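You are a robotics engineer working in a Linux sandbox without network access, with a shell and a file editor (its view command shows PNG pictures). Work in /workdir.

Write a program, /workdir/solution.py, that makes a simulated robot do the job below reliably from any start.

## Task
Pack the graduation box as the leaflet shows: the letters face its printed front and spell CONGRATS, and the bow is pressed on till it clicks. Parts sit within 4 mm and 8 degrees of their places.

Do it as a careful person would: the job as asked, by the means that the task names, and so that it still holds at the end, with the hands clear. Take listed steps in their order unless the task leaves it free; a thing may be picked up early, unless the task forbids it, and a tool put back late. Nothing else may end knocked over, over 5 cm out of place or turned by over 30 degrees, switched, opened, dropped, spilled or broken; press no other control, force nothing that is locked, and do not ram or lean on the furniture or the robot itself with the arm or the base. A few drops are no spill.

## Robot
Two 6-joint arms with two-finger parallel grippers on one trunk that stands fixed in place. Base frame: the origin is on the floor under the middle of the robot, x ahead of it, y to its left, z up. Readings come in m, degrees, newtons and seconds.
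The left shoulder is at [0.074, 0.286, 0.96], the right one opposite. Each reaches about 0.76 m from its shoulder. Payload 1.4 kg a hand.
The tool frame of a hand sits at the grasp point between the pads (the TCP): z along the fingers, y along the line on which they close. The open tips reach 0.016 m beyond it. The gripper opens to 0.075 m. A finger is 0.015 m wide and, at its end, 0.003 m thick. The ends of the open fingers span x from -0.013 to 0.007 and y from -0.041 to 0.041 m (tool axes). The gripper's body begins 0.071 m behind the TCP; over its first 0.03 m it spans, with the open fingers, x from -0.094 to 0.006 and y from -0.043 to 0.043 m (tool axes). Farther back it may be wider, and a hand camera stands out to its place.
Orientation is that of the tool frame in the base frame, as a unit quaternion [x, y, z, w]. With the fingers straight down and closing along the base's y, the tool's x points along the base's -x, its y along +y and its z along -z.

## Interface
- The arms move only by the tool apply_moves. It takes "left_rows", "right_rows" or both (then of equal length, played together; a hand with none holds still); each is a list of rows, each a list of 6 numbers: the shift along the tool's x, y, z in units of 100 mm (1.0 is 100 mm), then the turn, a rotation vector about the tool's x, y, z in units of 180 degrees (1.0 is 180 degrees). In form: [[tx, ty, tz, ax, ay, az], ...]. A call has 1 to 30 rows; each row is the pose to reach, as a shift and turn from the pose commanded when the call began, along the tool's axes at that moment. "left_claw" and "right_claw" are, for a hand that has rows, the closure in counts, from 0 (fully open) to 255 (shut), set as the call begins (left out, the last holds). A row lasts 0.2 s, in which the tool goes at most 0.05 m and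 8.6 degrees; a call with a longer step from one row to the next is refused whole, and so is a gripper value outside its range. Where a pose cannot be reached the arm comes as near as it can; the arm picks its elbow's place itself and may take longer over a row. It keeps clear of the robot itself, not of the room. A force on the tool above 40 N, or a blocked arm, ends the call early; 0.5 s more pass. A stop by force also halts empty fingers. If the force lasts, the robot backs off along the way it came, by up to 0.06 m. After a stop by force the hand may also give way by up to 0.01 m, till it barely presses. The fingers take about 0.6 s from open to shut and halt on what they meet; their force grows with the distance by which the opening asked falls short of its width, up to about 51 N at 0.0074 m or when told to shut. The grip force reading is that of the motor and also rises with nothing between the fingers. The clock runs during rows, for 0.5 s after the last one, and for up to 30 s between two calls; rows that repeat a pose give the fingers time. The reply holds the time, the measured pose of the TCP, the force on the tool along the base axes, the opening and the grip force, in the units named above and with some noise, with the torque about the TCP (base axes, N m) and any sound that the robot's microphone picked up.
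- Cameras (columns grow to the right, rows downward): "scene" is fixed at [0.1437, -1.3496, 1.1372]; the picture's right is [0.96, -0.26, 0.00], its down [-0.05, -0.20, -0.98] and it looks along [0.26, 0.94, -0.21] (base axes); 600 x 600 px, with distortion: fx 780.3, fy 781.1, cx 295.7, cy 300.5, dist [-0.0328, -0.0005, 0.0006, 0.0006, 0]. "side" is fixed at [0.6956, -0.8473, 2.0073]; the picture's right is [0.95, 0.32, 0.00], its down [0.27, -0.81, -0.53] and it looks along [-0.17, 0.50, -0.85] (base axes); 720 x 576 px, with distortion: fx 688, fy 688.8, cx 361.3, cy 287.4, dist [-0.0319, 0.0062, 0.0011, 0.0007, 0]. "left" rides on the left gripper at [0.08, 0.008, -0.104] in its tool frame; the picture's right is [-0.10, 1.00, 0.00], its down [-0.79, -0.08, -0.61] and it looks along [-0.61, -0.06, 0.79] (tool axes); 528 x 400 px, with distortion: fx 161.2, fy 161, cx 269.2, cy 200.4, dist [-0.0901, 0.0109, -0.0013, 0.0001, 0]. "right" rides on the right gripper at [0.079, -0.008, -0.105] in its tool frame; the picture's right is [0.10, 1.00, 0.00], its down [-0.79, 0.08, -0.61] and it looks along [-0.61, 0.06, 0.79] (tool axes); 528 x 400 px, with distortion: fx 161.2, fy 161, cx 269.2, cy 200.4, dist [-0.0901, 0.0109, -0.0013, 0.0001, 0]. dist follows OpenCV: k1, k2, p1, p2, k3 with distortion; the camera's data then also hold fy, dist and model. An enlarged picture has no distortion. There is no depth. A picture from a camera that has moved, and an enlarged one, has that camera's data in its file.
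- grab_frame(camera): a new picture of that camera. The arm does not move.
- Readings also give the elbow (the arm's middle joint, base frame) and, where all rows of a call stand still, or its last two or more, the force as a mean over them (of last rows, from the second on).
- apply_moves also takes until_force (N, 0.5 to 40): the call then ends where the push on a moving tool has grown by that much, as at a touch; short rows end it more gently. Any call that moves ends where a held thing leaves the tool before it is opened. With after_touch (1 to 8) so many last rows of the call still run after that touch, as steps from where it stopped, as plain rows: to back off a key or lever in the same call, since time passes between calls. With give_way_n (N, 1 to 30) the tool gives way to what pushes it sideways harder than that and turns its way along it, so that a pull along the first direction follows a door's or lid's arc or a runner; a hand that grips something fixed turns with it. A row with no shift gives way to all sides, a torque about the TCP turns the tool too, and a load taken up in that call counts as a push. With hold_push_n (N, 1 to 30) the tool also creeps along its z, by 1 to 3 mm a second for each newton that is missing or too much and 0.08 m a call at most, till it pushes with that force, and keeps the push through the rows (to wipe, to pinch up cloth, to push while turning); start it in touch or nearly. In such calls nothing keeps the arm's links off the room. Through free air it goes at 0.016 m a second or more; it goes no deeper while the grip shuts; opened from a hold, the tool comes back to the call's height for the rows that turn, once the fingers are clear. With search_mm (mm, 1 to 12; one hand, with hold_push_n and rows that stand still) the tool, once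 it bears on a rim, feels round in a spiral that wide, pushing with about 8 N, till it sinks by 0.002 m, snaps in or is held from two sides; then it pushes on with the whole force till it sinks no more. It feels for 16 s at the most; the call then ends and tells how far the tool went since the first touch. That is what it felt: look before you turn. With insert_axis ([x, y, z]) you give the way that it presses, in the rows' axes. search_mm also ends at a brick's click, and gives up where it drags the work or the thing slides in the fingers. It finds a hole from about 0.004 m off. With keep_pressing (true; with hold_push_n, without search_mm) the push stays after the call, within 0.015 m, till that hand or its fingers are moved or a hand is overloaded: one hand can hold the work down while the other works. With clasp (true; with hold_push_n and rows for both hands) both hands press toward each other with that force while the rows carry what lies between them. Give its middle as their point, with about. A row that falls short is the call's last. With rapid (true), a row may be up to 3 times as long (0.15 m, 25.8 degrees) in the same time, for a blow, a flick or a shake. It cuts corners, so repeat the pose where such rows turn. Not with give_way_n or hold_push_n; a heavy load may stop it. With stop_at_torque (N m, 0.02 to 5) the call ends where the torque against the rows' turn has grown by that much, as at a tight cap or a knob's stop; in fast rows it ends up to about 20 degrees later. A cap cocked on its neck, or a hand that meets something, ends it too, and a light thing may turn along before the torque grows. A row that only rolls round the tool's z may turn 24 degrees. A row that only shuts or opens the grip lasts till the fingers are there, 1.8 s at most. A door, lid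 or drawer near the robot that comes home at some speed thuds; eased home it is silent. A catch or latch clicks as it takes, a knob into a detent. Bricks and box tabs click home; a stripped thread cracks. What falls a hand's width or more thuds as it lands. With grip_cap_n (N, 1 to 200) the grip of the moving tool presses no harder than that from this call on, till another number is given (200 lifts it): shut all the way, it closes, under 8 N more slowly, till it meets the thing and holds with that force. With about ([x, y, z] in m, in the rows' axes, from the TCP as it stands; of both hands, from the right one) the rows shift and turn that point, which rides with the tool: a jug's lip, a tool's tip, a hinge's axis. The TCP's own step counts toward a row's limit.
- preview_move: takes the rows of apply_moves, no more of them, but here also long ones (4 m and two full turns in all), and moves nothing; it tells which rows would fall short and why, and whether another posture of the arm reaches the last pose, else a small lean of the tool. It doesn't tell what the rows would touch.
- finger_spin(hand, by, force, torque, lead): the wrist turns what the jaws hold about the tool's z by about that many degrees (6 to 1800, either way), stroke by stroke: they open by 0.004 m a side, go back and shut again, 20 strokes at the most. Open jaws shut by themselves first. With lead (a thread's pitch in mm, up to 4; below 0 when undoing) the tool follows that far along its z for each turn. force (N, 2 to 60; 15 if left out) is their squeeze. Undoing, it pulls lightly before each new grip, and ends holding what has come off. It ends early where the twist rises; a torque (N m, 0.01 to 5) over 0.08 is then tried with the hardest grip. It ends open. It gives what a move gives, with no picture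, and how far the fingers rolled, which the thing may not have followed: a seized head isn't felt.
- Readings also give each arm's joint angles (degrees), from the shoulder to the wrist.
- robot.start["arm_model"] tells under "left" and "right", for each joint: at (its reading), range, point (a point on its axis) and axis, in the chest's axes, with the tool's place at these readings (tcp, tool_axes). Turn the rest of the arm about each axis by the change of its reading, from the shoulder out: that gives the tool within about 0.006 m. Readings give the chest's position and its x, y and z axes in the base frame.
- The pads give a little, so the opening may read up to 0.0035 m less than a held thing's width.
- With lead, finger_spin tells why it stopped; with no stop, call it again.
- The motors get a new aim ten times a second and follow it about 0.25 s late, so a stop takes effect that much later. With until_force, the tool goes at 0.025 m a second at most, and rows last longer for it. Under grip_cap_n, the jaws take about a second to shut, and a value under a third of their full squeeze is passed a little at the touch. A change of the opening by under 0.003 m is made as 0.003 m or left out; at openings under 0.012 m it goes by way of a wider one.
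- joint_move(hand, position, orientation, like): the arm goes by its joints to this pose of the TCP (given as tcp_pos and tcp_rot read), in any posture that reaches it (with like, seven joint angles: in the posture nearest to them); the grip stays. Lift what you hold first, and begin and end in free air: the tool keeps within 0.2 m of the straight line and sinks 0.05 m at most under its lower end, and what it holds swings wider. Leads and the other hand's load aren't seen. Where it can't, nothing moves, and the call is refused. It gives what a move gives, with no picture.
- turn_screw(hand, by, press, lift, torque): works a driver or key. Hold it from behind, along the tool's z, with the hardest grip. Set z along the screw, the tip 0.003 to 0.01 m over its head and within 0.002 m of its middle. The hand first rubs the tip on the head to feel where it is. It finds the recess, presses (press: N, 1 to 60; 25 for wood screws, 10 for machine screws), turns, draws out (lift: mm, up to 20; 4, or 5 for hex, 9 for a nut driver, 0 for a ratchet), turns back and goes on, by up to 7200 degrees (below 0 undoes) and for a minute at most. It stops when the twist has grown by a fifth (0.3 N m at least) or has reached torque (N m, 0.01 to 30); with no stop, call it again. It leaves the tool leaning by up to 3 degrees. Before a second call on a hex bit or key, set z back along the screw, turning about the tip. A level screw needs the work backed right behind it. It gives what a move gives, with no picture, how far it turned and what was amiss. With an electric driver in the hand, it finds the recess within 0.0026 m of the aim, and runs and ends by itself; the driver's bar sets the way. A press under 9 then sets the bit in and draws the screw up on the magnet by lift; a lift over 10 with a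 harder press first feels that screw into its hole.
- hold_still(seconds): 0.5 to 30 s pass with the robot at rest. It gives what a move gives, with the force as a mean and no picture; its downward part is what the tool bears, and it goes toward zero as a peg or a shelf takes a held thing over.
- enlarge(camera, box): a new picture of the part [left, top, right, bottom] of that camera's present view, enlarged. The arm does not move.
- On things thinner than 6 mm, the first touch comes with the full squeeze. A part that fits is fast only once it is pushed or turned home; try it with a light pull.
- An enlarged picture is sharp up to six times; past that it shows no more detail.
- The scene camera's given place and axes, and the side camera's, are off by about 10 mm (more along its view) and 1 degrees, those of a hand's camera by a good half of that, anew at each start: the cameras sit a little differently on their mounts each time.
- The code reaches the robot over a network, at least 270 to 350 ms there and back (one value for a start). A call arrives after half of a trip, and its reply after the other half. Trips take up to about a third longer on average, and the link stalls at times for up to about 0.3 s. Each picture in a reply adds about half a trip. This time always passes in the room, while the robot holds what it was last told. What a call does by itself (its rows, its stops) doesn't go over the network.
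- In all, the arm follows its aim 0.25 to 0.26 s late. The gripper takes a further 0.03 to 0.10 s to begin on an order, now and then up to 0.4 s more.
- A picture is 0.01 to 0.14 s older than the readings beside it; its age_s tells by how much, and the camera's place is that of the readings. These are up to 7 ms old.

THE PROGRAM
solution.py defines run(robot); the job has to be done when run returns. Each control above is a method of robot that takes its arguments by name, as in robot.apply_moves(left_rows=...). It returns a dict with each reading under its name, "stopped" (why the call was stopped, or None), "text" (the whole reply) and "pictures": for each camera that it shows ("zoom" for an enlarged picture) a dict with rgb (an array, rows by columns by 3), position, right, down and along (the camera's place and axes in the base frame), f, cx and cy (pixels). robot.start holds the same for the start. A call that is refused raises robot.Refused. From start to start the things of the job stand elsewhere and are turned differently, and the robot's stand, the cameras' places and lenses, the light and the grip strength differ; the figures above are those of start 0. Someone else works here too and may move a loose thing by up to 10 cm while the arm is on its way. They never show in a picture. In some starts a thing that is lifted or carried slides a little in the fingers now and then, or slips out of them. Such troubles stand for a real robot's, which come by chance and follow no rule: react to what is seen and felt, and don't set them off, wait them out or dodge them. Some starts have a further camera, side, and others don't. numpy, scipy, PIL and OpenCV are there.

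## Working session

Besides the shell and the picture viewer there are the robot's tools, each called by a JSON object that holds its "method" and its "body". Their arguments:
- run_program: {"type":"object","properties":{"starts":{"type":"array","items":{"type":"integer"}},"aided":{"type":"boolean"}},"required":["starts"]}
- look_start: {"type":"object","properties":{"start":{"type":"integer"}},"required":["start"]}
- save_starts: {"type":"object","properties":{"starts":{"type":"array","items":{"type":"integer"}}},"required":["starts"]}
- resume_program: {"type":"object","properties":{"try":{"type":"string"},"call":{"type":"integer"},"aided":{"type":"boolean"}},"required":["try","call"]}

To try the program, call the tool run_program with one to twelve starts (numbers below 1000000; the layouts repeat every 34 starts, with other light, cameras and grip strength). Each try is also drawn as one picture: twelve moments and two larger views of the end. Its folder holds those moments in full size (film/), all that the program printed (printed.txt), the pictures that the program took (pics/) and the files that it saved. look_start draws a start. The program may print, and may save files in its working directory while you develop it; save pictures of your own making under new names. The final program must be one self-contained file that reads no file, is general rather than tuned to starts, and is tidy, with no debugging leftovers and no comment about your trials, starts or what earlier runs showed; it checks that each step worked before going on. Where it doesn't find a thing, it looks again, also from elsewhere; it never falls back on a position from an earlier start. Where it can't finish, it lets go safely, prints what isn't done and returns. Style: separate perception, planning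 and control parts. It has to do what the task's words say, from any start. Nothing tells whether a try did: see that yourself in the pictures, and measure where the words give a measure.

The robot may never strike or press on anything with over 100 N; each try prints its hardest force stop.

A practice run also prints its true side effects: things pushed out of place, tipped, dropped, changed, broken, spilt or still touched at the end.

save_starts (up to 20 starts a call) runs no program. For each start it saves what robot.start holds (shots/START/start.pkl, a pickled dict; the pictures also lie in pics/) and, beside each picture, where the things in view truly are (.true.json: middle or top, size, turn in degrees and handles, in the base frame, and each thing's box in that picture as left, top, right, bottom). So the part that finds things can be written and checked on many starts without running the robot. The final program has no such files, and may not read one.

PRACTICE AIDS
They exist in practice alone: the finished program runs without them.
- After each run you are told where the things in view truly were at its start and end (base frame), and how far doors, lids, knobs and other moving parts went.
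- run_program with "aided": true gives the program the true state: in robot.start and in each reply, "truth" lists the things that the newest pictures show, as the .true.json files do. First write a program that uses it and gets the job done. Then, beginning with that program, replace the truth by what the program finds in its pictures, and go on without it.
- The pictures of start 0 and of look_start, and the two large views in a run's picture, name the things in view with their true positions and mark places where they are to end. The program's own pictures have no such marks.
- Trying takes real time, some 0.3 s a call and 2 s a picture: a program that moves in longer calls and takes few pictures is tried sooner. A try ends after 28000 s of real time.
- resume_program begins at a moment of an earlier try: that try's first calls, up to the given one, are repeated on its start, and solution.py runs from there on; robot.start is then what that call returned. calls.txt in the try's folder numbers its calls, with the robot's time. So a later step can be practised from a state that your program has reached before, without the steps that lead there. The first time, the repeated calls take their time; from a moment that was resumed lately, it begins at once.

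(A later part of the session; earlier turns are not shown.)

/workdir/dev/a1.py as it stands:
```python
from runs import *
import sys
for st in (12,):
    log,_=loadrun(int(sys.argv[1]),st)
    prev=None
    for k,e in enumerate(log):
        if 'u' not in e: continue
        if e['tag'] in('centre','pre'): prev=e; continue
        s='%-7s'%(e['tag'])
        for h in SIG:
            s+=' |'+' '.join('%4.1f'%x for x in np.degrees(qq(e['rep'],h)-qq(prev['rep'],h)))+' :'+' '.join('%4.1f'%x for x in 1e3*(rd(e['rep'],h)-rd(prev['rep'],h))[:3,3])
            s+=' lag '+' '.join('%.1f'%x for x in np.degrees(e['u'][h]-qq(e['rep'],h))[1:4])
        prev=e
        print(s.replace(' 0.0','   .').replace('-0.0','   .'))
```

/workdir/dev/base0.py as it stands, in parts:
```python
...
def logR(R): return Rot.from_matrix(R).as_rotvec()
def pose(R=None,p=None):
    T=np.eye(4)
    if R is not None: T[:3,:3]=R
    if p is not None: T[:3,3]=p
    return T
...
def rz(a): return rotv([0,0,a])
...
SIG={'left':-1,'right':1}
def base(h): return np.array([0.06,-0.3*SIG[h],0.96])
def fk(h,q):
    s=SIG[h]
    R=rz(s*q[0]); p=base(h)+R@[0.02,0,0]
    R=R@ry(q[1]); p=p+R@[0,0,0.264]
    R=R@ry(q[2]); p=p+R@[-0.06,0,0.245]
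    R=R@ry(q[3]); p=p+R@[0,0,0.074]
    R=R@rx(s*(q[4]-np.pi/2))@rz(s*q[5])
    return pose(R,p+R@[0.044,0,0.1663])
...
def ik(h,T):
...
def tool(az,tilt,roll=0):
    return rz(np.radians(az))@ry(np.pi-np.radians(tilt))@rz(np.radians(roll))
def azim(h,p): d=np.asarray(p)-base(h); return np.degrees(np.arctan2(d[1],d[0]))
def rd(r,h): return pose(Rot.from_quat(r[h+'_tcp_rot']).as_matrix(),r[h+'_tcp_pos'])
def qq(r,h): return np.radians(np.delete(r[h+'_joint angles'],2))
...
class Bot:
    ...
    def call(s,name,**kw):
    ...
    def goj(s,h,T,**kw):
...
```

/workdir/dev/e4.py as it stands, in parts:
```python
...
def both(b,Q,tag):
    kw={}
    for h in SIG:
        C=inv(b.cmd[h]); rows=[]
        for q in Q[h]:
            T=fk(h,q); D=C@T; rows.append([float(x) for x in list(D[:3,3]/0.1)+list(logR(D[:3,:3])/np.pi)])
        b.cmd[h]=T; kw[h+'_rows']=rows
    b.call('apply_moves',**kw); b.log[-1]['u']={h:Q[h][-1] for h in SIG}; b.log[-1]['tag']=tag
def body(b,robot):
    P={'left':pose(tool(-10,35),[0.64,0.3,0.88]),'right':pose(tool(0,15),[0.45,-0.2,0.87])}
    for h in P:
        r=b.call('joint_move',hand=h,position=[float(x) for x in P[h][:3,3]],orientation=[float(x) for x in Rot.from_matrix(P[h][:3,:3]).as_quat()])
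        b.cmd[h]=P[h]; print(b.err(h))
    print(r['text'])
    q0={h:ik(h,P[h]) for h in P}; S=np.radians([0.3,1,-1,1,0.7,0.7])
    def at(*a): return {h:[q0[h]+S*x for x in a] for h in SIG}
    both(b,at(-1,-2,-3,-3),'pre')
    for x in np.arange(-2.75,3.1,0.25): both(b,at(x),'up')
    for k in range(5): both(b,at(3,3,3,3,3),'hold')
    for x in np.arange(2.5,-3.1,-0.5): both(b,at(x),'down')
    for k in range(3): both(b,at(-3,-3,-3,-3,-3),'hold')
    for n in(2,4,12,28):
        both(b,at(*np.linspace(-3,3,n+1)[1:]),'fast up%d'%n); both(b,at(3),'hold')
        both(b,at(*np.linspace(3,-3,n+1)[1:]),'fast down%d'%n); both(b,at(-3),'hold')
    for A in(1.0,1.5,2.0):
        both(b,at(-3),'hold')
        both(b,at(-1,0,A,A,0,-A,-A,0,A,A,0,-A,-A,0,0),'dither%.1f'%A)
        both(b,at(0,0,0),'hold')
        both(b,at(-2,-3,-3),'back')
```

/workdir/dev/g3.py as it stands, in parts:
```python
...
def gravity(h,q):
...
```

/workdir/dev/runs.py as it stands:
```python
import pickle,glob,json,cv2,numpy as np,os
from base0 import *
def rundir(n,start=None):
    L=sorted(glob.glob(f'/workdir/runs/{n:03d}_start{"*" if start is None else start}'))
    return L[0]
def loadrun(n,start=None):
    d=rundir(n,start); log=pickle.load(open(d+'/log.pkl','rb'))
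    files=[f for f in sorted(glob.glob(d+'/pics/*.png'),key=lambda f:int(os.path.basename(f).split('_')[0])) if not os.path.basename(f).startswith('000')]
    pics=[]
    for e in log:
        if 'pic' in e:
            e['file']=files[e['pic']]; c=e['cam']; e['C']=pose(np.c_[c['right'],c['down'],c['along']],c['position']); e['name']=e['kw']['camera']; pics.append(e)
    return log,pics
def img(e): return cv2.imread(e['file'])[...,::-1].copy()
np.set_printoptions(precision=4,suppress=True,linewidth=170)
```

```bash
cd /workdir/dev; python3 a1.py 13; sed -n 1,12p ../runs/013_start12/calls.txt | cut -c1-250;  sed -n 60,64p ../runs/013_start12/calls.txt | cut -c1-450
```

```text
jm1     |   .    .    . -0.1    .    . :-0.1    .    . lag 1.5    .   . |   .    .    .    .    .    . :   .    .    . lag 1.5 -0.1   .
jm1     |   .    .  0.1    .    .    . :-0.1    .    . lag 1.6 -0.1   . |-0.1    .    .    .    .    . : 0.1 -0.3    . lag 1.6 -0.1   .
jm1     |   .    .    .    .    .    . :   .  0.1    . lag 1.7 -0.1   . |   .  0.1    .    .    .    . :   .    . -0.5 lag 1.6 -0.1   .
jm1     |   .    . -0.1    .    .    . :   .  0.3 -0.1 lag 1.8    .   . | 0.1  0.4    .    .    .    . :-0.9  0.2 -3.1 lag 1.3 -0.1   .
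jm1     |-0.1    .    .    .    .    . :   .  0.1    . lag 1.9    .   . |   .    .    .    .    .    . :   . -0.1    . lag 1.4 -0.1   .
jm1     | 0.1    .  0.1    .    .    . :   . -0.2    . lag 2.0 -0.1   . |   .    .    .    .    .    . :   .    .    . lag 1.5 -0.1   .
jm1     |   .  0.7 -0.2  0.1    .    . :-0.8    . -6.0 lag 1.4 0.1 -0.1 |   .    .    .    .    .    . : 0.1 -0.1 -0.1 lag 1.6 -0.1   .
jm1     |   .    .    .    .    .    . :   . -0.2    . lag 1.5 0.1 -0.1 |   .  0.1  0.1    .    .    . :-0.1    . -0.4 lag 1.6 -0.2   .
jm1     |   .    .  0.1    .    .    . :-0.1  0.1    . lag 1.6    . -0.1 |   .    .    .    .    .    . :-0.1  0.2    . lag 1.7 -0.2   .
jm1     |   .    .    . -0.1    .    . :   .    .    . lag 1.7    .   . |   .  0.5    .    .    .    . :-1.1 -0.2 -3.2 lag 1.3 -0.2   .
jm1     |   .    .  0.1    .    .    . :-0.1    . -0.1 lag 1.8 -0.1   . |   .    .    .    .    .    . :   .    .    . lag 1.4 -0.2   .
jm1     |   .  0.7 -0.2  0.2    .    . :-1.0  0.2 -6.3 lag 1.2 0.1 -0.2 |   .    .    .    .    .    . : 0.1 -0.2    . lag 1.5 -0.2   .
jm1     |   .    .    . -0.1    .    . :   . -0.1    . lag 1.3 0.1 -0.1 |   .  0.1    .    .    .    . :   .    . -0.1 lag 1.5 -0.2   .
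jm1     |   . -0.1  0.1    .    .    . :-0.1    .    . lag 1.5    . -0.1 |   .    .    .    .    .    . :   . -0.1 -0.1 lag 1.6 -0.2   .
jm1     |   .    .    .    .    .    . :   .    .    . lag 1.6    . -0.1 |   .  0.5    .    .    .    . :-1.1  0.1 -3.1 lag 1.2 -0.2   .
jm1     |   .    .    .    .    .    . :   .    .    . lag 1.7    . -0.1 |   .    .    .    .    .    . :   .    .    . lag 1.3 -0.2   .
rw1     |-0.1  0.1    .    .    .  0.2 :-0.1  0.2 -0.2 lag 1.7    . -0.1 |-0.1 -0.1    .    .    .  0.2 : 0.2 -0.4    . lag 1.5 -0.2   .
rw1     | 0.1 -0.1  0.1 -0.1    .  0.2 :-0.1 -0.8  0.1 lag 1.9 -0.1   . |   .  0.4    .    .    .  0.1 :-0.6 -0.4 -2.5 lag 1.2 -0.2   .
rw1     |   .  0.4 -0.2  0.1    .    . :-0.3 -0.1 -3.1 lag 1.6 0.1 -0.1 |   .    .    .    .    .    . :-0.4  0.8  0.2 lag 1.3 -0.2   .
rw1     |   .    .  0.1    .    .    . :-0.1 -0.1 -0.3 lag 1.7    . -0.1 | 0.1    .    .    .    .  0.2 :   .  0.3    . lag 1.4 -0.2   .
rw1     |   .  0.1    .    .    .  0.1 :-0.3    . -0.7 lag 1.7    . -0.1 | 0.1    .    .    .    .    . : 0.2  0.3 -0.2 lag 1.5 -0.2   .
rw1     |   .    .    .    .    .    . :   . -0.1 -0.3 lag 1.8    . -0.1 |   .  0.2    .    .    .    . :-0.6  0.1 -1.0 lag 1.4 -0.2   .
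rw1     |   .  0.1    .    .    .    . :-0.4  0.8 -0.9 lag 1.8    . -0.1 |-0.1    .    .    .    .    . :   . -0.3 -0.4 lag 1.5 -0.2   .
rw1     |   .    .    .    .    .    . :   . -0.3    . lag 1.9    . -0.1 |   .  0.4    .    .    .    . :-0.7 -0.2 -2.2 lag 1.2 -0.2   .
rw1     |-0.1  0.4    .    .    .    . :-0.4  0.1 -3.3 lag 1.6    . -0.1 |   .    .    .    .    .    . :-0.1  0.2    . lag 1.3 -0.2   .
rw1     |   .    . -0.1  0.1    .    . : 0.1  0.2 -0.1 lag 1.7 0.1 -0.2 | 0.1    .    .    .    .  0.1 :   .  0.2 -0.1 lag 1.4 -0.2   .
rw1     | 0.1    .  0.1 -0.1    .    . :-0.2 -0.7    . lag 1.8    . -0.1 |   .    .    .    .    .    . :   . -0.1    . lag 1.5 -0.2   .
rw1     |   .  0.7 -0.1  0.1    .    . :-1.4 -0.1 -6.5 lag 1.2 0.1 -0.2 |-0.2  0.3    .    .    . -0.1 :-0.5 -1.2 -2.1 lag 1.3 -0.2   .
rw1     |   . -0.1  0.1 -0.1    .    . :-0.1  0.3    . lag 1.4    . -0.1 |   .    .    . -0.1 -0.1    . : 0.1 -0.1 -0.1 lag 1.4 -0.2 0.1
rw1     |   .  0.1 -0.2  0.1    .    . : 0.3  0.3 -0.1 lag 1.4 0.2 -0.2 |   .    .    .    .    .    . :-0.1  0.3  0.1 lag 1.5 -0.2 0.1
rw1     |   .  0.3    .    .    .    . :-0.5 -0.1 -2.5 lag 1.2 0.2 -0.2 |   .  0.4    .  0.1  0.1    . :-0.8 -0.6 -2.7 lag 1.2 -0.2   .
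rw1     |   . -0.1  0.1    .    .    . :-0.2 -0.5    . lag 1.4 0.1 -0.2 | 0.1  0.1    .    . -0.1  0.1 :-0.1  0.4    . lag 1.2 -0.2   .
jm3     |-0.1    .  0.1    .    .    . :-0.1  0.5  0.1 lag 0.1 -0.2 1.5 |-0.1    .    .  0.4 -0.1    . :-1.4 -1.0 -0.2 lag   .    . 1.2
jm3     |   .    .    .    .    .    . :   .    .    . lag 0.1 -0.2 1.6 |   .    .    .    .    .    . :   .    .    . lag   .    . 1.3
jm3     | 0.1    .    .    .    .    . :   . -0.3    . lag 0.1 -0.2 1.7 |   .    .    .    .    .    . :   .    .  0.1 lag   .    . 1.4
jm3     |   . -0.1  0.1 -0.1    .    . :-0.1 -0.1    . lag 0.2 -0.3 1.9 |   .    .    .    .    .    . :   .    .    . lag   .    . 1.5
jm3     |   .  0.1 -0.3  1.1    .    . :-3.7 -0.1 -1.3 lag 0.1   . 0.9 | 0.1    .    .  0.4    .    . :-1.6    .  0.1 lag   .    . 1.2
jm3     |   .    .  0.1 -0.1    .    . :-0.1  0.2 -0.1 lag 0.1 -0.1 1.1 |-0.1    .    .    .    .    . :   . -0.3    . lag   .    . 1.3
jm3     |   .    .    .  0.1    .    . :   .    .    . lag 0.1 -0.1 1.1 |   .    .    .    .    .    . :   .  0.1  0.1 lag   .    . 1.4
jm3     |-0.1    .  0.1 -0.1    .    . :-0.1  0.2  0.1 lag 0.1 -0.2 1.3 | 0.1    .    .  0.4    .    . :-1.7 -0.1  0.1 lag   .    . 1.1
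jm3     | 0.1    .    .    .    .    . :   . -0.4    . lag 0.1 -0.2 1.4 |   .    .    .    .    .    . :   .    .    . lag   .    . 1.2
jm3     |   .    .    .    .    .    . :   .    .    . lag 0.1 -0.2 1.5 |-0.1    .    .    .    .    . : 0.1 -0.3    . lag   .    . 1.3
jm3     |   .    . -0.1  0.1    .    . :-0.4 -0.1 -0.2 lag 0.1 -0.1 1.5 | 0.1    .    .    .    .    . :   .  0.1  0.1 lag   .    . 1.4
jm3     |   .    .  0.1    .    .    . :   . -0.1    . lag 0.1 -0.2 1.6 |   .    .    .  0.4    .    . :-1.6 -0.2    . lag   .    . 1.1
jm3     |   .    . -0.1  0.3    .    . :-1.3  0.5 -0.2 lag 0.1 -0.1 1.4 |-0.1    .    .    .    .    . : 0.1 -0.3    . lag   .    . 1.2
jm3     |   .    .    .    .    .    . :   .    .    . lag 0.1 -0.1 1.5 |   .    .    .    .    .    . :   .    .    . lag   .    . 1.3
jm3     |   .    .  0.1    .    .    . :-0.1 -0.1    . lag 0.1 -0.2 1.6 | 0.1    .    .  0.3    .    . :-1.7    . -0.1 lag   .    . 1.1
jm3     |   .    .    .    .    .    . :   .    .    . lag 0.1 -0.2 1.7 |   .    .    .    .    .    . :   .    .    . lag   .    . 1.2
rw3     |-0.1    .    .  0.1    .  0.2 :-0.2  0.6 -0.1 lag 0.1 -0.2 1.7 |   .    .    .    .    .  0.2 : 0.1 -0.1    . lag   .    . 1.3
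rw3     |   . -0.1  0.1 -0.1    .  0.1 :-0.1 -0.3  0.1 lag 0.2 -0.3 1.9 |   .    .    .    .    .  0.1 :-0.1  0.8    . lag   .    . 1.4
rw3     | 0.1  0.1 -0.2  0.6    .  0.1 :-2.0 -1.1 -0.8 lag 0.1 -0.1 1.4 |-0.1    .    .  0.4    .    . :-1.5 -1.2  0.2 lag   .    . 1.1
rw3     |   .    .  0.1  0.2    .    . :-0.8  0.2 -0.2 lag 0.1 -0.2 1.3 |   .    .    .    .    . -0.1 :   . -0.3    . lag   .    . 1.2
rw3     |-0.1    .    .  0.2    .    . :-0.5  0.4 -0.1 lag 0.1 -0.2 1.2 |   .    .    .    .    .  0.2 :-0.2  0.4  0.1 lag   .    . 1.3
rw3     | 0.1    .    .    .    .    . :   . -0.5    . lag 0.1 -0.2 1.3 |   .    .    .  0.5    .    . :-1.9 -0.7  0.1 lag   .    . 0.9
rw3     |   .    . -0.1  0.4    .  0.1 :-1.9 -0.6 -0.7 lag 0.1 -0.1 1.0 | 0.1    .    .  0.3  0.1    . :-1.3  0.3  0.2 lag   .    . 0.7
rw3     |   .    .    .    .    .    . :   .  0.1  0.1 lag 0.1 -0.1 1.1 |   .    .    .    . -0.1  0.1 :-0.1 -0.1 -0.1 lag   .    . 0.8
rw3     |   .    .    .    .    .    . :   .  0.3    . lag 0.1 -0.1 1.2 |   .    .    .  0.2    .    . :-0.5    .  0.1 lag   .    . 0.7
rw3     |   .    .    .    .    .    . :   . -0.1    . lag 0.1 -0.1 1.3 |   .    .    .    .    .    . :-0.2 -0.1    . lag   .    . 0.8
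rw3     |   .    .    .  0.6    .    . :-2.4 -0.1 -0.5 lag 0.1 -0.1 0.8 |-0.1    .    .  0.2    .    . :-0.6 -0.8    . lag   .    . 0.7
rw3     |   .  0.1 -0.1  0.1    .    . :   . -0.2    . lag   .   . 0.8 |   .    .    .  0.1    .    . :-0.8  0.3    . lag   .    . 0.7
rw3     | 0.1    .    .    .    .  0.2 :   . -0.4 -0.2 lag   .   . 0.9 |   .    .    .    .    .    . :   . -0.3 -0.1 lag   .    . 0.8
rw3     |-0.1 -0.1  0.2 -0.1    .    . :-0.2  0.4  0.1 lag 0.1 -0.2 1.1 | 0.1    .    .  0.2    .    . :-0.8  0.4  0.4 lag   .    . 0.7
rw3     |   .    .    .    .    .    . :   .    .    . lag 0.1 -0.2 1.2 |-0.1    .    .  0.3    .    . :-0.9 -0.9  0.1 lag   .    . 0.5
rw3     |   .    .    .    .    .    . :   . -0.1    . lag 0.1 -0.2 1.3 | 0.1    .    .    .    .    . : 0.1  0.6 -0.1 lag   .    . 0.6
1 1.6 s joint_move
2 3.0 s joint_move
3 4.9 s hold_still
4 5.9 s joint_move
5 7.0 s joint_move
6 8.3 s hold_still
7 9.3 s joint_move
8 10.3 s joint_move
9 11.6 s hold_still
10 12.6 s joint_move
11 13.7 s joint_move
12 15.0 s hold_still
60 70.9 s apply_moves
61 72.4 s apply_moves
62 73.8 s apply_moves
63 75.2 s apply_moves
64 76.6 s apply_moves
```

```bash
cd /workdir; python3 - <<'EOF'
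s=open('dev/e4.py').read()
s=s[:s.index("def body")]+'''def jac(h,q):
    T=fk(h,q); J=[]
    for j in range(6):
        B=fk(h,q+np.eye(6)[j]*1e-5); J.append(np.r_[B[:3,3]-T[:3,3],logR(B[:3,:3]@T[:3,:3].T)]/1e-5)
    return np.array(J).T
def body(b,robot):
    rng=np.random.default_rng(0); D=np.radians([0.3,1.6,1.0,1.1,0.9,0.8])
    for h in SIG: b.goj(h,pose(tool(0,10),[0.35,-0.35*SIG[h],0.95]))
    for trial in range(36):
        mode=('frozen','moving')[trial%2]; n=(1,3,6)[trial//2%3]; dz=(0.015,0.007)[trial//6%2]
        q={}
        for h in SIG:
            while True:
                r=rng.uniform(0.42,0.6); tilt=max(8,(r-0.47)*260+rng.uniform(0,6)); az=rng.uniform(-10,20)*SIG[h]
                T=pose(tool(az-rng.uniform(0,35)*SIG[h],tilt+5),base(h)+[r*np.cos(np.radians(az)),r*np.sin(np.radians(az)),-0.07])
                if ik(h,T) is not None and ik(h,T)[2]>0.6: break
            b.call('joint_move',hand=h,position=[float(x) for x in T[:3,3]],orientation=[float(x) for x in Rot.from_matrix(T[:3,:3]).as_quat()]); b.cmd[h]=T
        b.call('hold_still',seconds=0.8)
        q={h:qq(b.last,h) for h in SIG}
        for k in range(5):
            Q={}; want={}
            for h in SIG:
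                J=jac(h,q[h])[:3]; dq=np.zeros(6); v=np.array([0,0,-dz*(0.8 if dz>0.01 else 1)])
                if mode=='moving': dq[2]=np.radians(1.0)
                dq[[0,1,3]]=np.linalg.solve(J[:,[0,1,3]],v-J@dq); dq[0]=0
                lead=D*np.sign(dq)
                Q[h]=[q[h]+lead+dq*(i+1)/n for i in range(n)]; Q[h].append(Q[h][-1]); q[h]=q[h]+dq; want[h]=(q[h],dq)
            both(b,Q,'%s n%d dz%d'%(mode,n,dz*1e3)); b.log[-1]['want']=want; b.log[-1]['k']=k
'''
open('dev/e9.py','w').write(s)
EOF
cat dev/base0.py dev/e9.py > solution.py
```

```text
(no output)
```

{"method": "run_program", "body": {"starts": [46,47]}}

```text
start 46: the program crashed; ended at 19 s after 14 calls; force stops 0; side effects: none; picture: runs/014_start46/film.png
truly, at the start (base frame, m): graduation gift box middle [0.423, -0.09, 0.752], turned -93.0 degrees; card insert middle [0.598, -0.406, 0.757], turned -8.0 degrees; chocolate bite cake middle [0.313, 0.147, 0.76], turned -104.0 degrees; lemon bite cake middle [0.283, 0.466, 0.76], turned 104.0 degrees; red velvet bite cake middle [0.226, -0.186, 0.76], turned 102.0 degrees; lemon bite cake middle [0.288, 0.065, 0.76], turned 174.0 degrees; lemon bite cake middle [0.242, 0.283, 0.76], turned 19.0 degrees; red velvet bite cake middle [0.276, 0.354, 0.76], turned -10.0 degrees; lemon bite cake middle [0.559, -0.056, 0.76], turned 84.0 degrees; chocolate bite cake middle [0.386, 0.393, 0.76], turned 8.0 degrees; red letter pick middle [0.266, -0.42, 0.772], turned -118.0 degrees; orange letter pick middle [0.289, -0.491, 0.772], turned -118.0 degrees; yellow letter pick middle [0.314, -0.329, 0.772], turned -118.0 degrees; green letter pick middle [0.338, -0.4, 0.772], turned -118.0 degrees; teal letter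 pick middle [0.242, -0.466, 0.772], turned -118.0 degrees; blue letter pick middle [0.362, -0.354, 0.772], turned -118.0 degrees
truly, at the end (base frame, m): graduation gift box middle [0.42, -0.107, 0.752], turned -92.0 degrees; card insert middle [0.598, -0.435, 0.757], turned -19.0 degrees; chocolate bite cake middle [0.313, 0.147, 0.76], turned -104.0 degrees; lemon bite cake middle [0.283, 0.466, 0.76], turned 104.0 degrees; red velvet bite cake middle [0.226, -0.186, 0.76], turned 102.0 degrees; lemon bite cake middle [0.288, 0.065, 0.76], turned 174.0 degrees; lemon bite cake middle [0.242, 0.283, 0.76], turned 19.0 degrees; red velvet bite cake middle [0.276, 0.354, 0.76], turned -10.0 degrees; lemon bite cake middle [0.559, -0.056, 0.76], turned 84.0 degrees; chocolate bite cake middle [0.386, 0.393, 0.76], turned 8.0 degrees; red letter pick middle [0.266, -0.42, 0.772], turned -118.0 degrees; orange letter pick middle [0.289, -0.491, 0.772], turned -118.0 degrees; yellow letter pick middle [0.314, -0.329, 0.772], turned -118.0 degrees; green letter pick middle [0.338, -0.4, 0.772], turned -118.0 degrees; teal letter pick middle [0.242, -0.466, 0.772], turned -118.0 degrees; blue letter pick middle [0.362, -0.354, 0.772], turned -118.0 degrees
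Traceback (most recent call last):
  File "solution.py", line 97, in run
    try: body(b,robot)
         ~~~~^^^^^^^^^
  File "solution.py", line 134, in body
    both(b,Q,'%s n%d dz%d'%(mode,n,dz*1e3)); b.log[-1]['want']=want; b.log[-1]['k']=k
    ~~~~^^^^^^^^^^^^^^^^^^^^^^^^^^^^^^^^^^^
  File "solution.py", line 106, in both
    b.call('apply_moves',**kw); b.log[-1]['u']={h:Q[h][-1] for h in SIG}; b.log[-1]['tag']=tag
    ~~~~~~^^^^^^^^^^^^^^^^^^^^
  File "solution.py", line 49, in call
    r=getattr(s.r,name)(**kw)
Refused: row 1 steps farther than a row can; nothing moved

start 47: the program crashed; ended at 20 s after 14 calls; force stops 0; side effects: none; picture: runs/014_start47/film.png
truly, at the start (base frame, m): graduation gift box middle [0.441, -0.05, 0.757], turned -87.0 degrees; card insert middle [0.515, -0.44, 0.762], turned -52.0 degrees; chocolate bite cake middle [0.381, 0.313, 0.764], turned -121.0 degrees; lemon bite cake middle [0.281, 0.464, 0.764], turned -143.0 degrees; red velvet bite cake middle [0.307, 0.103, 0.764], turned -80.0 degrees; lemon bite cake middle [0.293, 0.191, 0.764], turned -11.0 degrees; lemon bite cake middle [0.264, 0.35, 0.764], turned 25.0 degrees; red velvet bite cake middle [0.364, 0.413, 0.764], turned 3.0 degrees; lemon bite cake middle [0.575, -0.014, 0.764], turned 165.0 degrees; chocolate bite cake middle [0.518, 0.155, 0.764], turned -26.0 degrees; red letter pick middle [0.282, -0.32, 0.775], turned -103.0 degrees; orange letter pick middle [0.319, -0.377, 0.775], turned -103.0 degrees; yellow letter pick middle [0.303, -0.225, 0.775], turned -103.0 degrees; green letter pick middle [0.341, -0.283, 0.775], turned -103.0 degrees; teal letter pick middle [0.27, -0.366, 0.775], turned -103.0 degrees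; blue letter pick middle [0.351, -0.237, 0.775], turned -103.0 degrees
truly, at the end (base frame, m): graduation gift box middle [0.44, -0.097, 0.757], turned -92.0 degrees; card insert middle [0.515, -0.44, 0.762], turned -52.0 degrees; chocolate bite cake middle [0.381, 0.313, 0.764], turned -121.0 degrees; lemon bite cake middle [0.281, 0.464, 0.764], turned -143.0 degrees; red velvet bite cake middle [0.307, 0.103, 0.764], turned -80.0 degrees; lemon bite cake middle [0.293, 0.191, 0.764], turned -11.0 degrees; lemon bite cake middle [0.264, 0.35, 0.764], turned 25.0 degrees; red velvet bite cake middle [0.364, 0.413, 0.764], turned 3.0 degrees; lemon bite cake middle [0.588, -0.038, 0.764], turned 167.0 degrees; chocolate bite cake middle [0.551, -0.007, 0.764], turned 59.0 degrees; red letter pick middle [0.28, -0.324, 0.775], turned -103.0 degrees; orange letter pick middle [0.317, -0.382, 0.775], turned -103.0 degrees; yellow letter pick middle [0.303, -0.229, 0.775], turned -103.0 degrees; green letter pick middle [0.34, -0.287, 0.775], turned -103.0 degrees; teal letter pick middle [0.269, -0.369, 0.775], turned -103.0 degrees; blue letter pick middle [0.35, -0.242, 0.775], turned -104.0 degrees
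Traceback (most recent call last):
  File "solution.py", line 97, in run
    try: body(b,robot)
         ~~~~^^^^^^^^^
  File "solution.py", line 134, in body
    both(b,Q,'%s n%d dz%d'%(mode,n,dz*1e3)); b.log[-1]['want']=want; b.log[-1]['k']=k
    ~~~~^^^^^^^^^^^^^^^^^^^^^^^^^^^^^^^^^^^
  File "solution.py", line 106, in both
    b.call('apply_moves',**kw); b.log[-1]['u']={h:Q[h][-1] for h in SIG}; b.log[-1]['tag']=tag
    ~~~~~~^^^^^^^^^^^^^^^^^^^^
  File "solution.py", line 49, in call
    r=getattr(s.r,name)(**kw)
Refused: row 1 steps farther than a row can; nothing moved
```

```bash
cd /workdir/dev; cat > a2.py <<'EOF'
from runs import *
log,_=loadrun(14,47)
for e in log[1:]:
    r=e['rep']
    print(e['kind'],r['clock'],[ (np.round(e['cmd'][h][:3,3],3).tolist(),r[h+'_tcp_pos'],r[h+'_joint angles']) for h in ('left',)],r['stopped'], np.round(np.degrees(e['want']['left'][1]),1) if 'want' in e else '')
    print('     ',[ (np.round(e['cmd'][h][:3,3],3).tolist(),r[h+'_tcp_pos'],r[h+'_joint angles']) for h in ('right',)], np.round(np.degrees(e['want']['right'][1]),1) if 'want' in e else '')
EOF
python3 a2.py
```

```text
apply_moves 1.5 [([0.35, 0.35, 0.95], [0.3466, 0.3539, 0.9451], [-9.4, 7.0, 0.0, 104.2, 61.0, 89.5, -10.1])] None 
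      [([0.325, -0.227, 0.957], [0.3248, -0.2275, 0.9574], [13.2, 9.4, 0.0, 99.4, 70.5, 89.8, 12.8])] 
apply_moves 3.4 [([0.35, 0.35, 0.95], [0.3478, 0.3532, 0.9457], [-9.4, 6.8, 0.0, 104.3, 60.7, 89.3, -9.9])] None 
      [([0.35, -0.35, 0.95], [0.3477, -0.3536, 0.9481], [-9.5, 7.0, 0.0, 103.5, 61.6, 89.6, -8.2])] 
joint_move 5.1 [([0.35, 0.35, 0.95], [0.5817, 0.384, 0.897], [-9.2, 50.7, 0.0, 51.1, 55.6, 89.6, -0.7])] None 
      [([0.35, -0.35, 0.95], [0.3481, -0.3536, 0.9481], [-9.5, 7.0, 0.0, 103.5, 61.5, 89.5, -8.5])] 
joint_move 6.8 [([0.588, 0.382, 0.89], [0.584, 0.3838, 0.8994], [-9.2, 50.7, 0.0, 50.7, 55.3, 89.6, -0.2])] None 
      [([0.35, -0.35, 0.95], [0.6054, -0.2132, 0.8874], [11.5, 48.5, 0.0, 59.6, 42.4, 103.8, 21.6])] 
hold_still 8.4 [([0.588, 0.382, 0.89], [0.584, 0.3837, 0.8994], [-9.2, 50.7, 0.0, 50.7, 55.3, 89.6, -0.2])] None 
      [([0.621, -0.219, 0.89], [0.6099, -0.2147, 0.8915], [11.5, 48.5, 0.0, 59.1, 41.9, 104.9, 23.0])] 
apply_moves 9.7 [([0.586, 0.384, 0.874], [0.5853, 0.3842, 0.8895], [-9.3, 51.9, 0.0, 50.7, 54.7, 89.5, -0.3])] None [ 0.   1.4  0.  -0.4  0.   0. ]
      [([0.612, -0.214, 0.866], [0.6105, -0.2136, 0.8814], [11.6, 49.6, 0.0, 59.3, 41.2, 104.8, 22.9])] [ 0.   1.3  0.  -0.4  0.   0. ]
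apply_moves 11.1 [([0.586, 0.384, 0.862], [0.585, 0.3845, 0.8777], [-9.3, 53.3, 0.0, 50.6, 54.4, 89.5, -0.3])] None [ 0.   1.4  0.  -0.4  0.   0. ]
      [([0.611, -0.215, 0.854], [0.6079, -0.2142, 0.8644], [11.6, 51.4, 0.0, 59.2, 41.2, 104.8, 22.9])] [ 0.   1.4  0.  -0.5  0.   0. ]
apply_moves 12.4 [([0.586, 0.384, 0.85], [0.5845, 0.3846, 0.8671], [-9.3, 54.5, 0.0, 50.5, 54.1, 89.5, -0.3])] None [ 0.   1.4  0.  -0.5  0.   0. ]
      [([0.611, -0.215, 0.842], [0.6091, -0.2138, 0.855], [11.6, 52.6, 0.0, 59.2, 40.4, 104.8, 22.9])] [ 0.   1.4  0.  -0.6  0.   0. ]
apply_moves 13.7 [([0.585, 0.384, 0.838], [0.5848, 0.3843, 0.8555], [-9.3, 55.9, 0.0, 50.5, 53.6, 89.5, -0.3])] None [ 0.   1.4  0.  -0.6  0.   0. ]
      [([0.61, -0.215, 0.83], [0.6094, -0.2138, 0.8454], [11.6, 53.7, 0.0, 59.2, 39.8, 104.8, 22.9])] [ 0.   1.4  0.  -0.6  0.   0. ]
apply_moves 14.9 [([0.585, 0.384, 0.826], [0.5854, 0.3849, 0.8445], [-9.3, 57.1, 0.0, 50.6, 52.7, 89.5, -0.3])] None [ 0.   1.4  0.  -0.6  0.   0. ]
      [([0.61, -0.215, 0.818], [0.6109, -0.2134, 0.8352], [11.6, 54.9, 0.0, 59.1, 38.8, 104.8, 22.9])] [ 0.   1.4  0.  -0.7  0.   0. ]
joint_move 16.3 [([0.585, 0.384, 0.826], [0.559, 0.1545, 0.8856], [16.3, 48.0, 0.0, 58.6, 50.9, 90.1, -0.7])] None 
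      [([0.61, -0.215, 0.818], [0.6107, -0.2136, 0.8335], [11.6, 55.2, 0.0, 59.1, 38.8, 104.8, 22.9])] 
joint_move 17.5 [([0.561, 0.171, 0.89], [0.561, 0.17, 0.8831], [14.6, 48.0, 0.0, 59.1, 50.9, 90.0, -0.6])] None 
      [([0.61, -0.215, 0.818], [0.6259, -0.1917, 0.8672], [11.9, 55.1, 0.0, 52.4, 41.2, 96.0, 8.7])] 
hold_still 19.2 [([0.561, 0.171, 0.89], [0.561, 0.17, 0.8831], [14.6, 48.0, 0.0, 59.1, 50.9, 90.0, -0.6])] None 
      [([0.622, -0.182, 0.89], [0.6214, -0.1894, 0.8661], [12.0, 55.1, 0.0, 52.3, 42.2, 94.7, 6.5])] 
```

```bash
cd /workdir; python3 - <<'EOF'
s=open('dev/e9.py').read()
s=s.replace("r*np.sin(np.radians(az)),-0.07])","r*np.sin(np.radians(az)),-0.06 if h=='right' else -0.02])")
s=s.replace("            b.call('joint_move'","            b.goj(h,T); b.call('joint_move'")
s=s.replace("        b.call('hold_still',seconds=0.8)\n        q={h:qq(b.last,h) for h in SIG}","        q={h:qq(b.last,h) for h in SIG}; both(b,{h:[q[h]] for h in SIG},'centre')\n        q={h:qq(b.last,h) for h in SIG}")
s=s.replace("range(36)","range(24)")
open('dev/e9.py','w').write(s)
EOF
cat dev/base0.py dev/e9.py > solution.py
cat > dev/a2.py <<'EOF'
from runs import *
import sys,collections
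D=collections.defaultdict(list)
for st in sys.argv[2:]:
    log,_=loadrun(int(sys.argv[1]),int(st)); prev={}
    for e in log:
        if 'want' not in e: continue
        for h in SIG:
            q,dq=e['want'][h]; W=fk(h,q); M=rd(e['rep'],h); az=np.radians(azim(h,W[:3,3]))
            err=np.r_[rz(-az)@(M-W)[:3,3]*1e3,np.degrees(qq(e['rep'],h)-q)[1:4]]
            if e['k']>0: D[e['tag']].append(err-prev[h]); D['abs '+e['tag'].split()[0]].append(err)
            prev[h]=err
for k in sorted(D):
    a=np.array(D[k]); print('%-16s n=%d'%(k,len(a)),'mean',np.round(a.mean(0),1),'std',np.round(a.std(0),2),'max',np.round(abs(a).max(0),1))
EOF
```

```text
(no output)
```

{"method": "run_program", "body": {"starts": [46,47], "aided": true}}

```text
start 46: the program ran to its end; ended at 386 s after 242 calls; force stops 0; side effects: none; picture: runs/015_start46/film.png
truly, at the start (base frame, m): graduation gift box middle [0.423, -0.09, 0.752], turned -93.0 degrees; card insert middle [0.598, -0.406, 0.757], turned -8.0 degrees; chocolate bite cake middle [0.313, 0.147, 0.76], turned -104.0 degrees; lemon bite cake middle [0.283, 0.466, 0.76], turned 104.0 degrees; red velvet bite cake middle [0.226, -0.186, 0.76], turned 102.0 degrees; lemon bite cake middle [0.288, 0.065, 0.76], turned 174.0 degrees; lemon bite cake middle [0.242, 0.283, 0.76], turned 19.0 degrees; red velvet bite cake middle [0.276, 0.354, 0.76], turned -10.0 degrees; lemon bite cake middle [0.559, -0.056, 0.76], turned 84.0 degrees; chocolate bite cake middle [0.386, 0.393, 0.76], turned 8.0 degrees; red letter pick middle [0.266, -0.42, 0.772], turned -118.0 degrees; orange letter pick middle [0.289, -0.491, 0.772], turned -118.0 degrees; yellow letter pick middle [0.314, -0.329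, 0.772], turned -118.0 degrees; green letter pick middle [0.338, -0.4, 0.772], turned -118.0 degrees; teal letter pick middle [0.242, -0.466, 0.772], turned -118.0 degrees; blue letter pick middle [0.362, -0.354, 0.772], turned -118.0 degrees
truly, at the end (base frame, m): graduation gift box middle [0.423, -0.09, 0.752], turned -93.0 degrees; card insert middle [0.598, -0.406, 0.757], turned -8.0 degrees; chocolate bite cake middle [0.313, 0.147, 0.76], turned -104.0 degrees; lemon bite cake middle [0.283, 0.466, 0.76], turned 104.0 degrees; red velvet bite cake middle [0.226, -0.186, 0.76], turned 102.0 degrees; lemon bite cake middle [0.288, 0.065, 0.76], turned 174.0 degrees; lemon bite cake middle [0.242, 0.283, 0.76], turned 19.0 degrees; red velvet bite cake middle [0.276, 0.354, 0.76], turned -10.0 degrees; lemon bite cake middle [0.559, -0.056, 0.76], turned 84.0 degrees; chocolate bite cake middle [0.386, 0.393, 0.76], turned 8.0 degrees; red letter pick middle [0.266, -0.42, 0.772], turned -118.0 degrees; orange letter pick middle [0.289, -0.491, 0.772], turned -118.0 degrees; yellow letter pick middle [0.314, -0.329, 0.772], turned -118.0 degrees; green letter pick middle [0.338, -0.4, 0.772], turned -118.0 degrees; teal letter pick middle [0.242, -0.466, 0.772], turned -118.0 degrees; blue letter pick middle [0.362, -0.354, 0.772], turned -118.0 degrees

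start 47: the program ran to its end; ended at 403 s after 242 calls; force stops 0; side effects: none; picture: runs/015_start47/film.png
truly, at the start (base frame, m): graduation gift box middle [0.441, -0.05, 0.757], turned -87.0 degrees; card insert middle [0.515, -0.44, 0.762], turned -52.0 degrees; chocolate bite cake middle [0.381, 0.313, 0.764], turned -121.0 degrees; lemon bite cake middle [0.281, 0.464, 0.764], turned -143.0 degrees; red velvet bite cake middle [0.307, 0.103, 0.764], turned -80.0 degrees; lemon bite cake middle [0.293, 0.191, 0.764], turned -11.0 degrees; lemon bite cake middle [0.264, 0.35, 0.764], turned 25.0 degrees; red velvet bite cake middle [0.364, 0.413, 0.764], turned 3.0 degrees; lemon bite cake middle [0.575, -0.014, 0.764], turned 165.0 degrees; chocolate bite cake middle [0.518, 0.155, 0.764], turned -26.0 degrees; red letter pick middle [0.282, -0.32, 0.775], turned -103.0 degrees; orange letter pick middle [0.319, -0.377, 0.775], turned -103.0 degrees; yellow letter pick middle [0.303, -0.225, 0.775], turned -103.0 degrees; green letter pick middle [0.341, -0.283, 0.775], turned -103.0 degrees; teal letter pick middle [0.27, -0.366, 0.775], turned -103.0 degrees; blue letter pick middle [0.351, -0.237, 0.775], turned -103.0 degrees
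truly, at the end (base frame, m): graduation gift box middle [0.441, -0.05, 0.757], turned -87.0 degrees; card insert middle [0.515, -0.44, 0.762], turned -52.0 degrees; chocolate bite cake middle [0.381, 0.313, 0.764], turned -121.0 degrees; lemon bite cake middle [0.281, 0.464, 0.764], turned -143.0 degrees; red velvet bite cake middle [0.307, 0.103, 0.764], turned -80.0 degrees; lemon bite cake middle [0.293, 0.191, 0.764], turned -11.0 degrees; lemon bite cake middle [0.264, 0.35, 0.764], turned 25.0 degrees; red velvet bite cake middle [0.364, 0.413, 0.764], turned 3.0 degrees; lemon bite cake middle [0.575, -0.014, 0.764], turned 165.0 degrees; chocolate bite cake middle [0.518, 0.155, 0.764], turned -26.0 degrees; red letter pick middle [0.282, -0.32, 0.775], turned -103.0 degrees; orange letter pick middle [0.319, -0.377, 0.775], turned -103.0 degrees; yellow letter pick middle [0.303, -0.225, 0.775], turned -103.0 degrees; green letter pick middle [0.341, -0.283, 0.775], turned -103.0 degrees; teal letter pick middle [0.27, -0.366, 0.775], turned -103.0 degrees; blue letter pick middle [0.351, -0.237, 0.775], turned -103.0 degrees
```

```bash
cd /workdir/dev; python3 a2.py 15 46 47
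```

```text
abs frozen       n=192 mean [ 0.4 -0.   0.4 -0.1  0.  -0.1] std [1.22 0.48 2.62 0.34 0.41 0.28] max [3.1 1.3 7.1 1.5 2.2 1.3]
abs moving       n=192 mean [-1.9  0.2 -1.3 -0.1  0.4  0. ] std [0.87 0.52 1.74 0.26 0.42 0.28] max [4.1 1.4 7.  0.7 1.7 0.8]
frozen n1 dz15   n=32 mean [ 0.  -0.1  0.  -0.   0.  -0. ] std [1.22 0.42 4.05 0.47 0.17 0.24] max [2.5 1.  8.4 1.2 0.8 0.7]
frozen n1 dz7    n=32 mean [-0.4 -0.  -1.   0.1 -0.   0.1] std [1.17 0.36 3.75 0.51 0.28 0.31] max [2.5 0.7 7.5 1.  1.2 1.1]
frozen n3 dz15   n=32 mean [-0.  -0.   0.2 -0.   0.   0. ] std [1.16 0.35 2.36 0.25 0.1  0.25] max [3.4 0.7 7.4 0.7 0.3 0.6]
frozen n3 dz7    n=32 mean [ 0.1 -0.   0.1 -0.  -0.   0. ] std [0.78 0.32 2.37 0.32 0.1  0.19] max [2.7 0.7 6.6 0.9 0.3 0.6]
frozen n6 dz15   n=32 mean [ 0.  -0.   0.2 -0.   0.  -0. ] std [1.26 0.47 3.42 0.42 0.15 0.24] max [3.4 1.2 9.2 0.9 0.4 0.5]
frozen n6 dz7    n=32 mean [ 0.2 -0.   0.3 -0.  -0.  -0. ] std [0.82 0.4  2.18 0.28 0.09 0.16] max [1.9 1.2 5.3 0.6 0.3 0.5]
moving n1 dz15   n=32 mean [-0.  -0.   0.3 -0.1  0.2 -0.1] std [0.94 0.31 2.22 0.4  0.59 0.4 ] max [2.  0.8 6.  0.9 1.3 0.8]
moving n1 dz7    n=32 mean [-0.   0.   0.  -0.   0.1 -0. ] std [1.19 0.33 1.99 0.25 0.4  0.28] max [2.7 0.8 4.6 0.6 1.  0.6]
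moving n3 dz15   n=32 mean [ 0.1 -0.1  0.2  0.  -0.   0. ] std [1.28 0.4  2.47 0.33 0.37 0.28] max [2.4 1.  7.2 0.7 0.7 0.8]
moving n3 dz7    n=32 mean [-0.1  0.  -0.  -0.   0.   0. ] std [0.84 0.4  1.53 0.26 0.39 0.28] max [1.7 0.7 4.7 0.5 1.  0.7]
moving n6 dz15   n=32 mean [ 0.   0.   0.3 -0.  -0.   0. ] std [1.06 0.39 2.57 0.31 0.32 0.32] max [2.5 0.7 6.  0.7 0.5 0.7]
moving n6 dz7    n=32 mean [ 0.   0.   0.1 -0.  -0.  -0. ] std [0.7  0.39 2.34 0.22 0.43 0.24] max [1.4 0.8 5.2 0.5 1.  0.5]
```

```bash
cd /workdir/dev; cat > a3.py <<'EOF'
from runs import *
import g3
from scipy.optimize import least_squares
for n,st in((7,12),(7,13),(15,46),(15,47),(9,5)):
    log,_=loadrun(n,st)
    for h in SIG:
        D=[]; prev=None
        for e in log[1:]:
            if h+'_tcp_pos' not in e['rep']: continue
            q=qq(e['rep'],h); u=ik(h,e['cmd'][h])
            if prev is not None and u is not None and e['kind']=='apply_moves' and h+'_rows' in e['kw']:
                D.append(np.r_[np.degrees(q-prev),np.degrees(u-q),g3.gravity(h,q)])
            prev=q
        D=np.array(D); s='%d/%d %-5s'%(n,st,h)
        for j in range(6):
            d=D[abs(D[:,j])>0.8]; sg=np.sign(d[:,j]); g=d[:,12+j]
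            A=np.c_[sg,sg*abs(g),np.ones(len(d)),g] if j in(1,2,3) else np.c_[sg,np.ones(len(d))]
            if len(d)<8: s+=' | -'; continue
            f=least_squares(lambda x:np.r_[A@x-d[:,6+j],x*0.1],np.zeros(A.shape[1]),loss='soft_l1',f_scale=.3)
            s+=' | '+' '.join('%.2f'%x for x in f.x)+' (%.2f)'%(1.48*np.median(abs(f.fun[:len(d)])))
        print(s)
print(D[:,12:].min(0),D[:,12:].max(0))
EOF
python3 a3.py
```

```text
7/12 left  | 0.25 0.02 (0.19) | 0.46 0.11 -0.93 0.07 (0.27) | 1.29 -0.03 -0.21 0.01 (0.52) | 1.42 0.58 -0.35 0.73 (0.39) | 0.96 0.04 (0.22) | 1.00 -0.02 (0.24)
7/12 right | 0.28 -0.02 (0.19) | 0.57 0.10 -0.28 0.02 (0.29) | 2.23 -0.23 -1.97 0.34 (0.41) | 1.12 0.30 0.19 -0.31 (0.36) | 0.99 0.01 (0.19) | 1.13 -0.02 (0.28)
7/13 left  | 0.32 0.00 (0.18) | 0.13 0.16 -0.86 0.06 (0.21) | 1.14 -0.02 -0.45 0.02 (0.45) | 1.29 0.39 0.10 -0.04 (0.30) | 1.07 0.03 (0.21) | 1.12 -0.06 (0.27)
7/13 right | 0.34 -0.06 (0.20) | 0.47 0.12 0.00 -0.02 (0.20) | 1.91 -0.14 -0.96 0.11 (0.30) | 1.19 0.60 0.08 -0.01 (0.28) | 1.28 -0.07 (0.13) | 1.09 -0.00 (0.20)
15/46 left  | 0.03 0.02 (0.23) | 0.24 0.13 0.39 -0.05 (0.30) | 3.83 -0.59 0.50 -0.11 (0.57) | 1.90 -1.30 0.73 -1.27 (0.28) | 0.83 -0.04 (0.14) | 0.87 -0.06 (0.20)
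15/46 right | 0.10 0.01 (0.16) | 0.75 0.08 0.70 -0.07 (0.21) | 1.13 -0.08 -0.90 0.13 (0.44) | 1.24 -0.19 0.25 -0.24 (0.31) | 0.91 -0.04 (0.24) | 1.01 -0.05 (0.19)
15/47 left  | 0.21 -0.04 (0.18) | 1.42 0.04 -0.65 0.04 (0.32) | 2.98 -0.40 2.86 -0.60 (0.51) | 1.16 0.08 -0.04 0.32 (0.27) | 0.93 -0.05 (0.16) | 1.02 -0.07 (0.14)
15/47 right | 0.18 0.04 (0.13) | 0.96 0.07 0.33 -0.04 (0.27) | -2.40 0.60 1.76 -0.35 (0.42) | 1.23 -0.02 0.26 -0.39 (0.25) | 1.20 -0.01 (0.09) | 0.98 0.04 (0.17)
9/5 left  | 0.36 0.20 (0.11) | 0.05 0.17 0.11 -0.01 (0.18) | 0.19 0.12 -0.08 -0.10 (0.16) | 0.89 0.54 0.47 -0.40 (0.35) | 1.13 0.05 (0.18) | 0.67 0.05 (0.26)
9/5 right | - | -1.29 0.32 -0.89 0.07 (0.25) | 0.28 0.16 -0.03 -0.03 (0.38) | 1.90 -1.42 0.55 -1.37 (0.40) | 1.23 0.00 (0.18) | 0.95 -0.02 (0.29)
[ 0.      8.7909  5.1306  0.4115 -0.0408 -0.    ] [ 0.      9.1161  5.23    0.4882 -0.019   0.    ]
```

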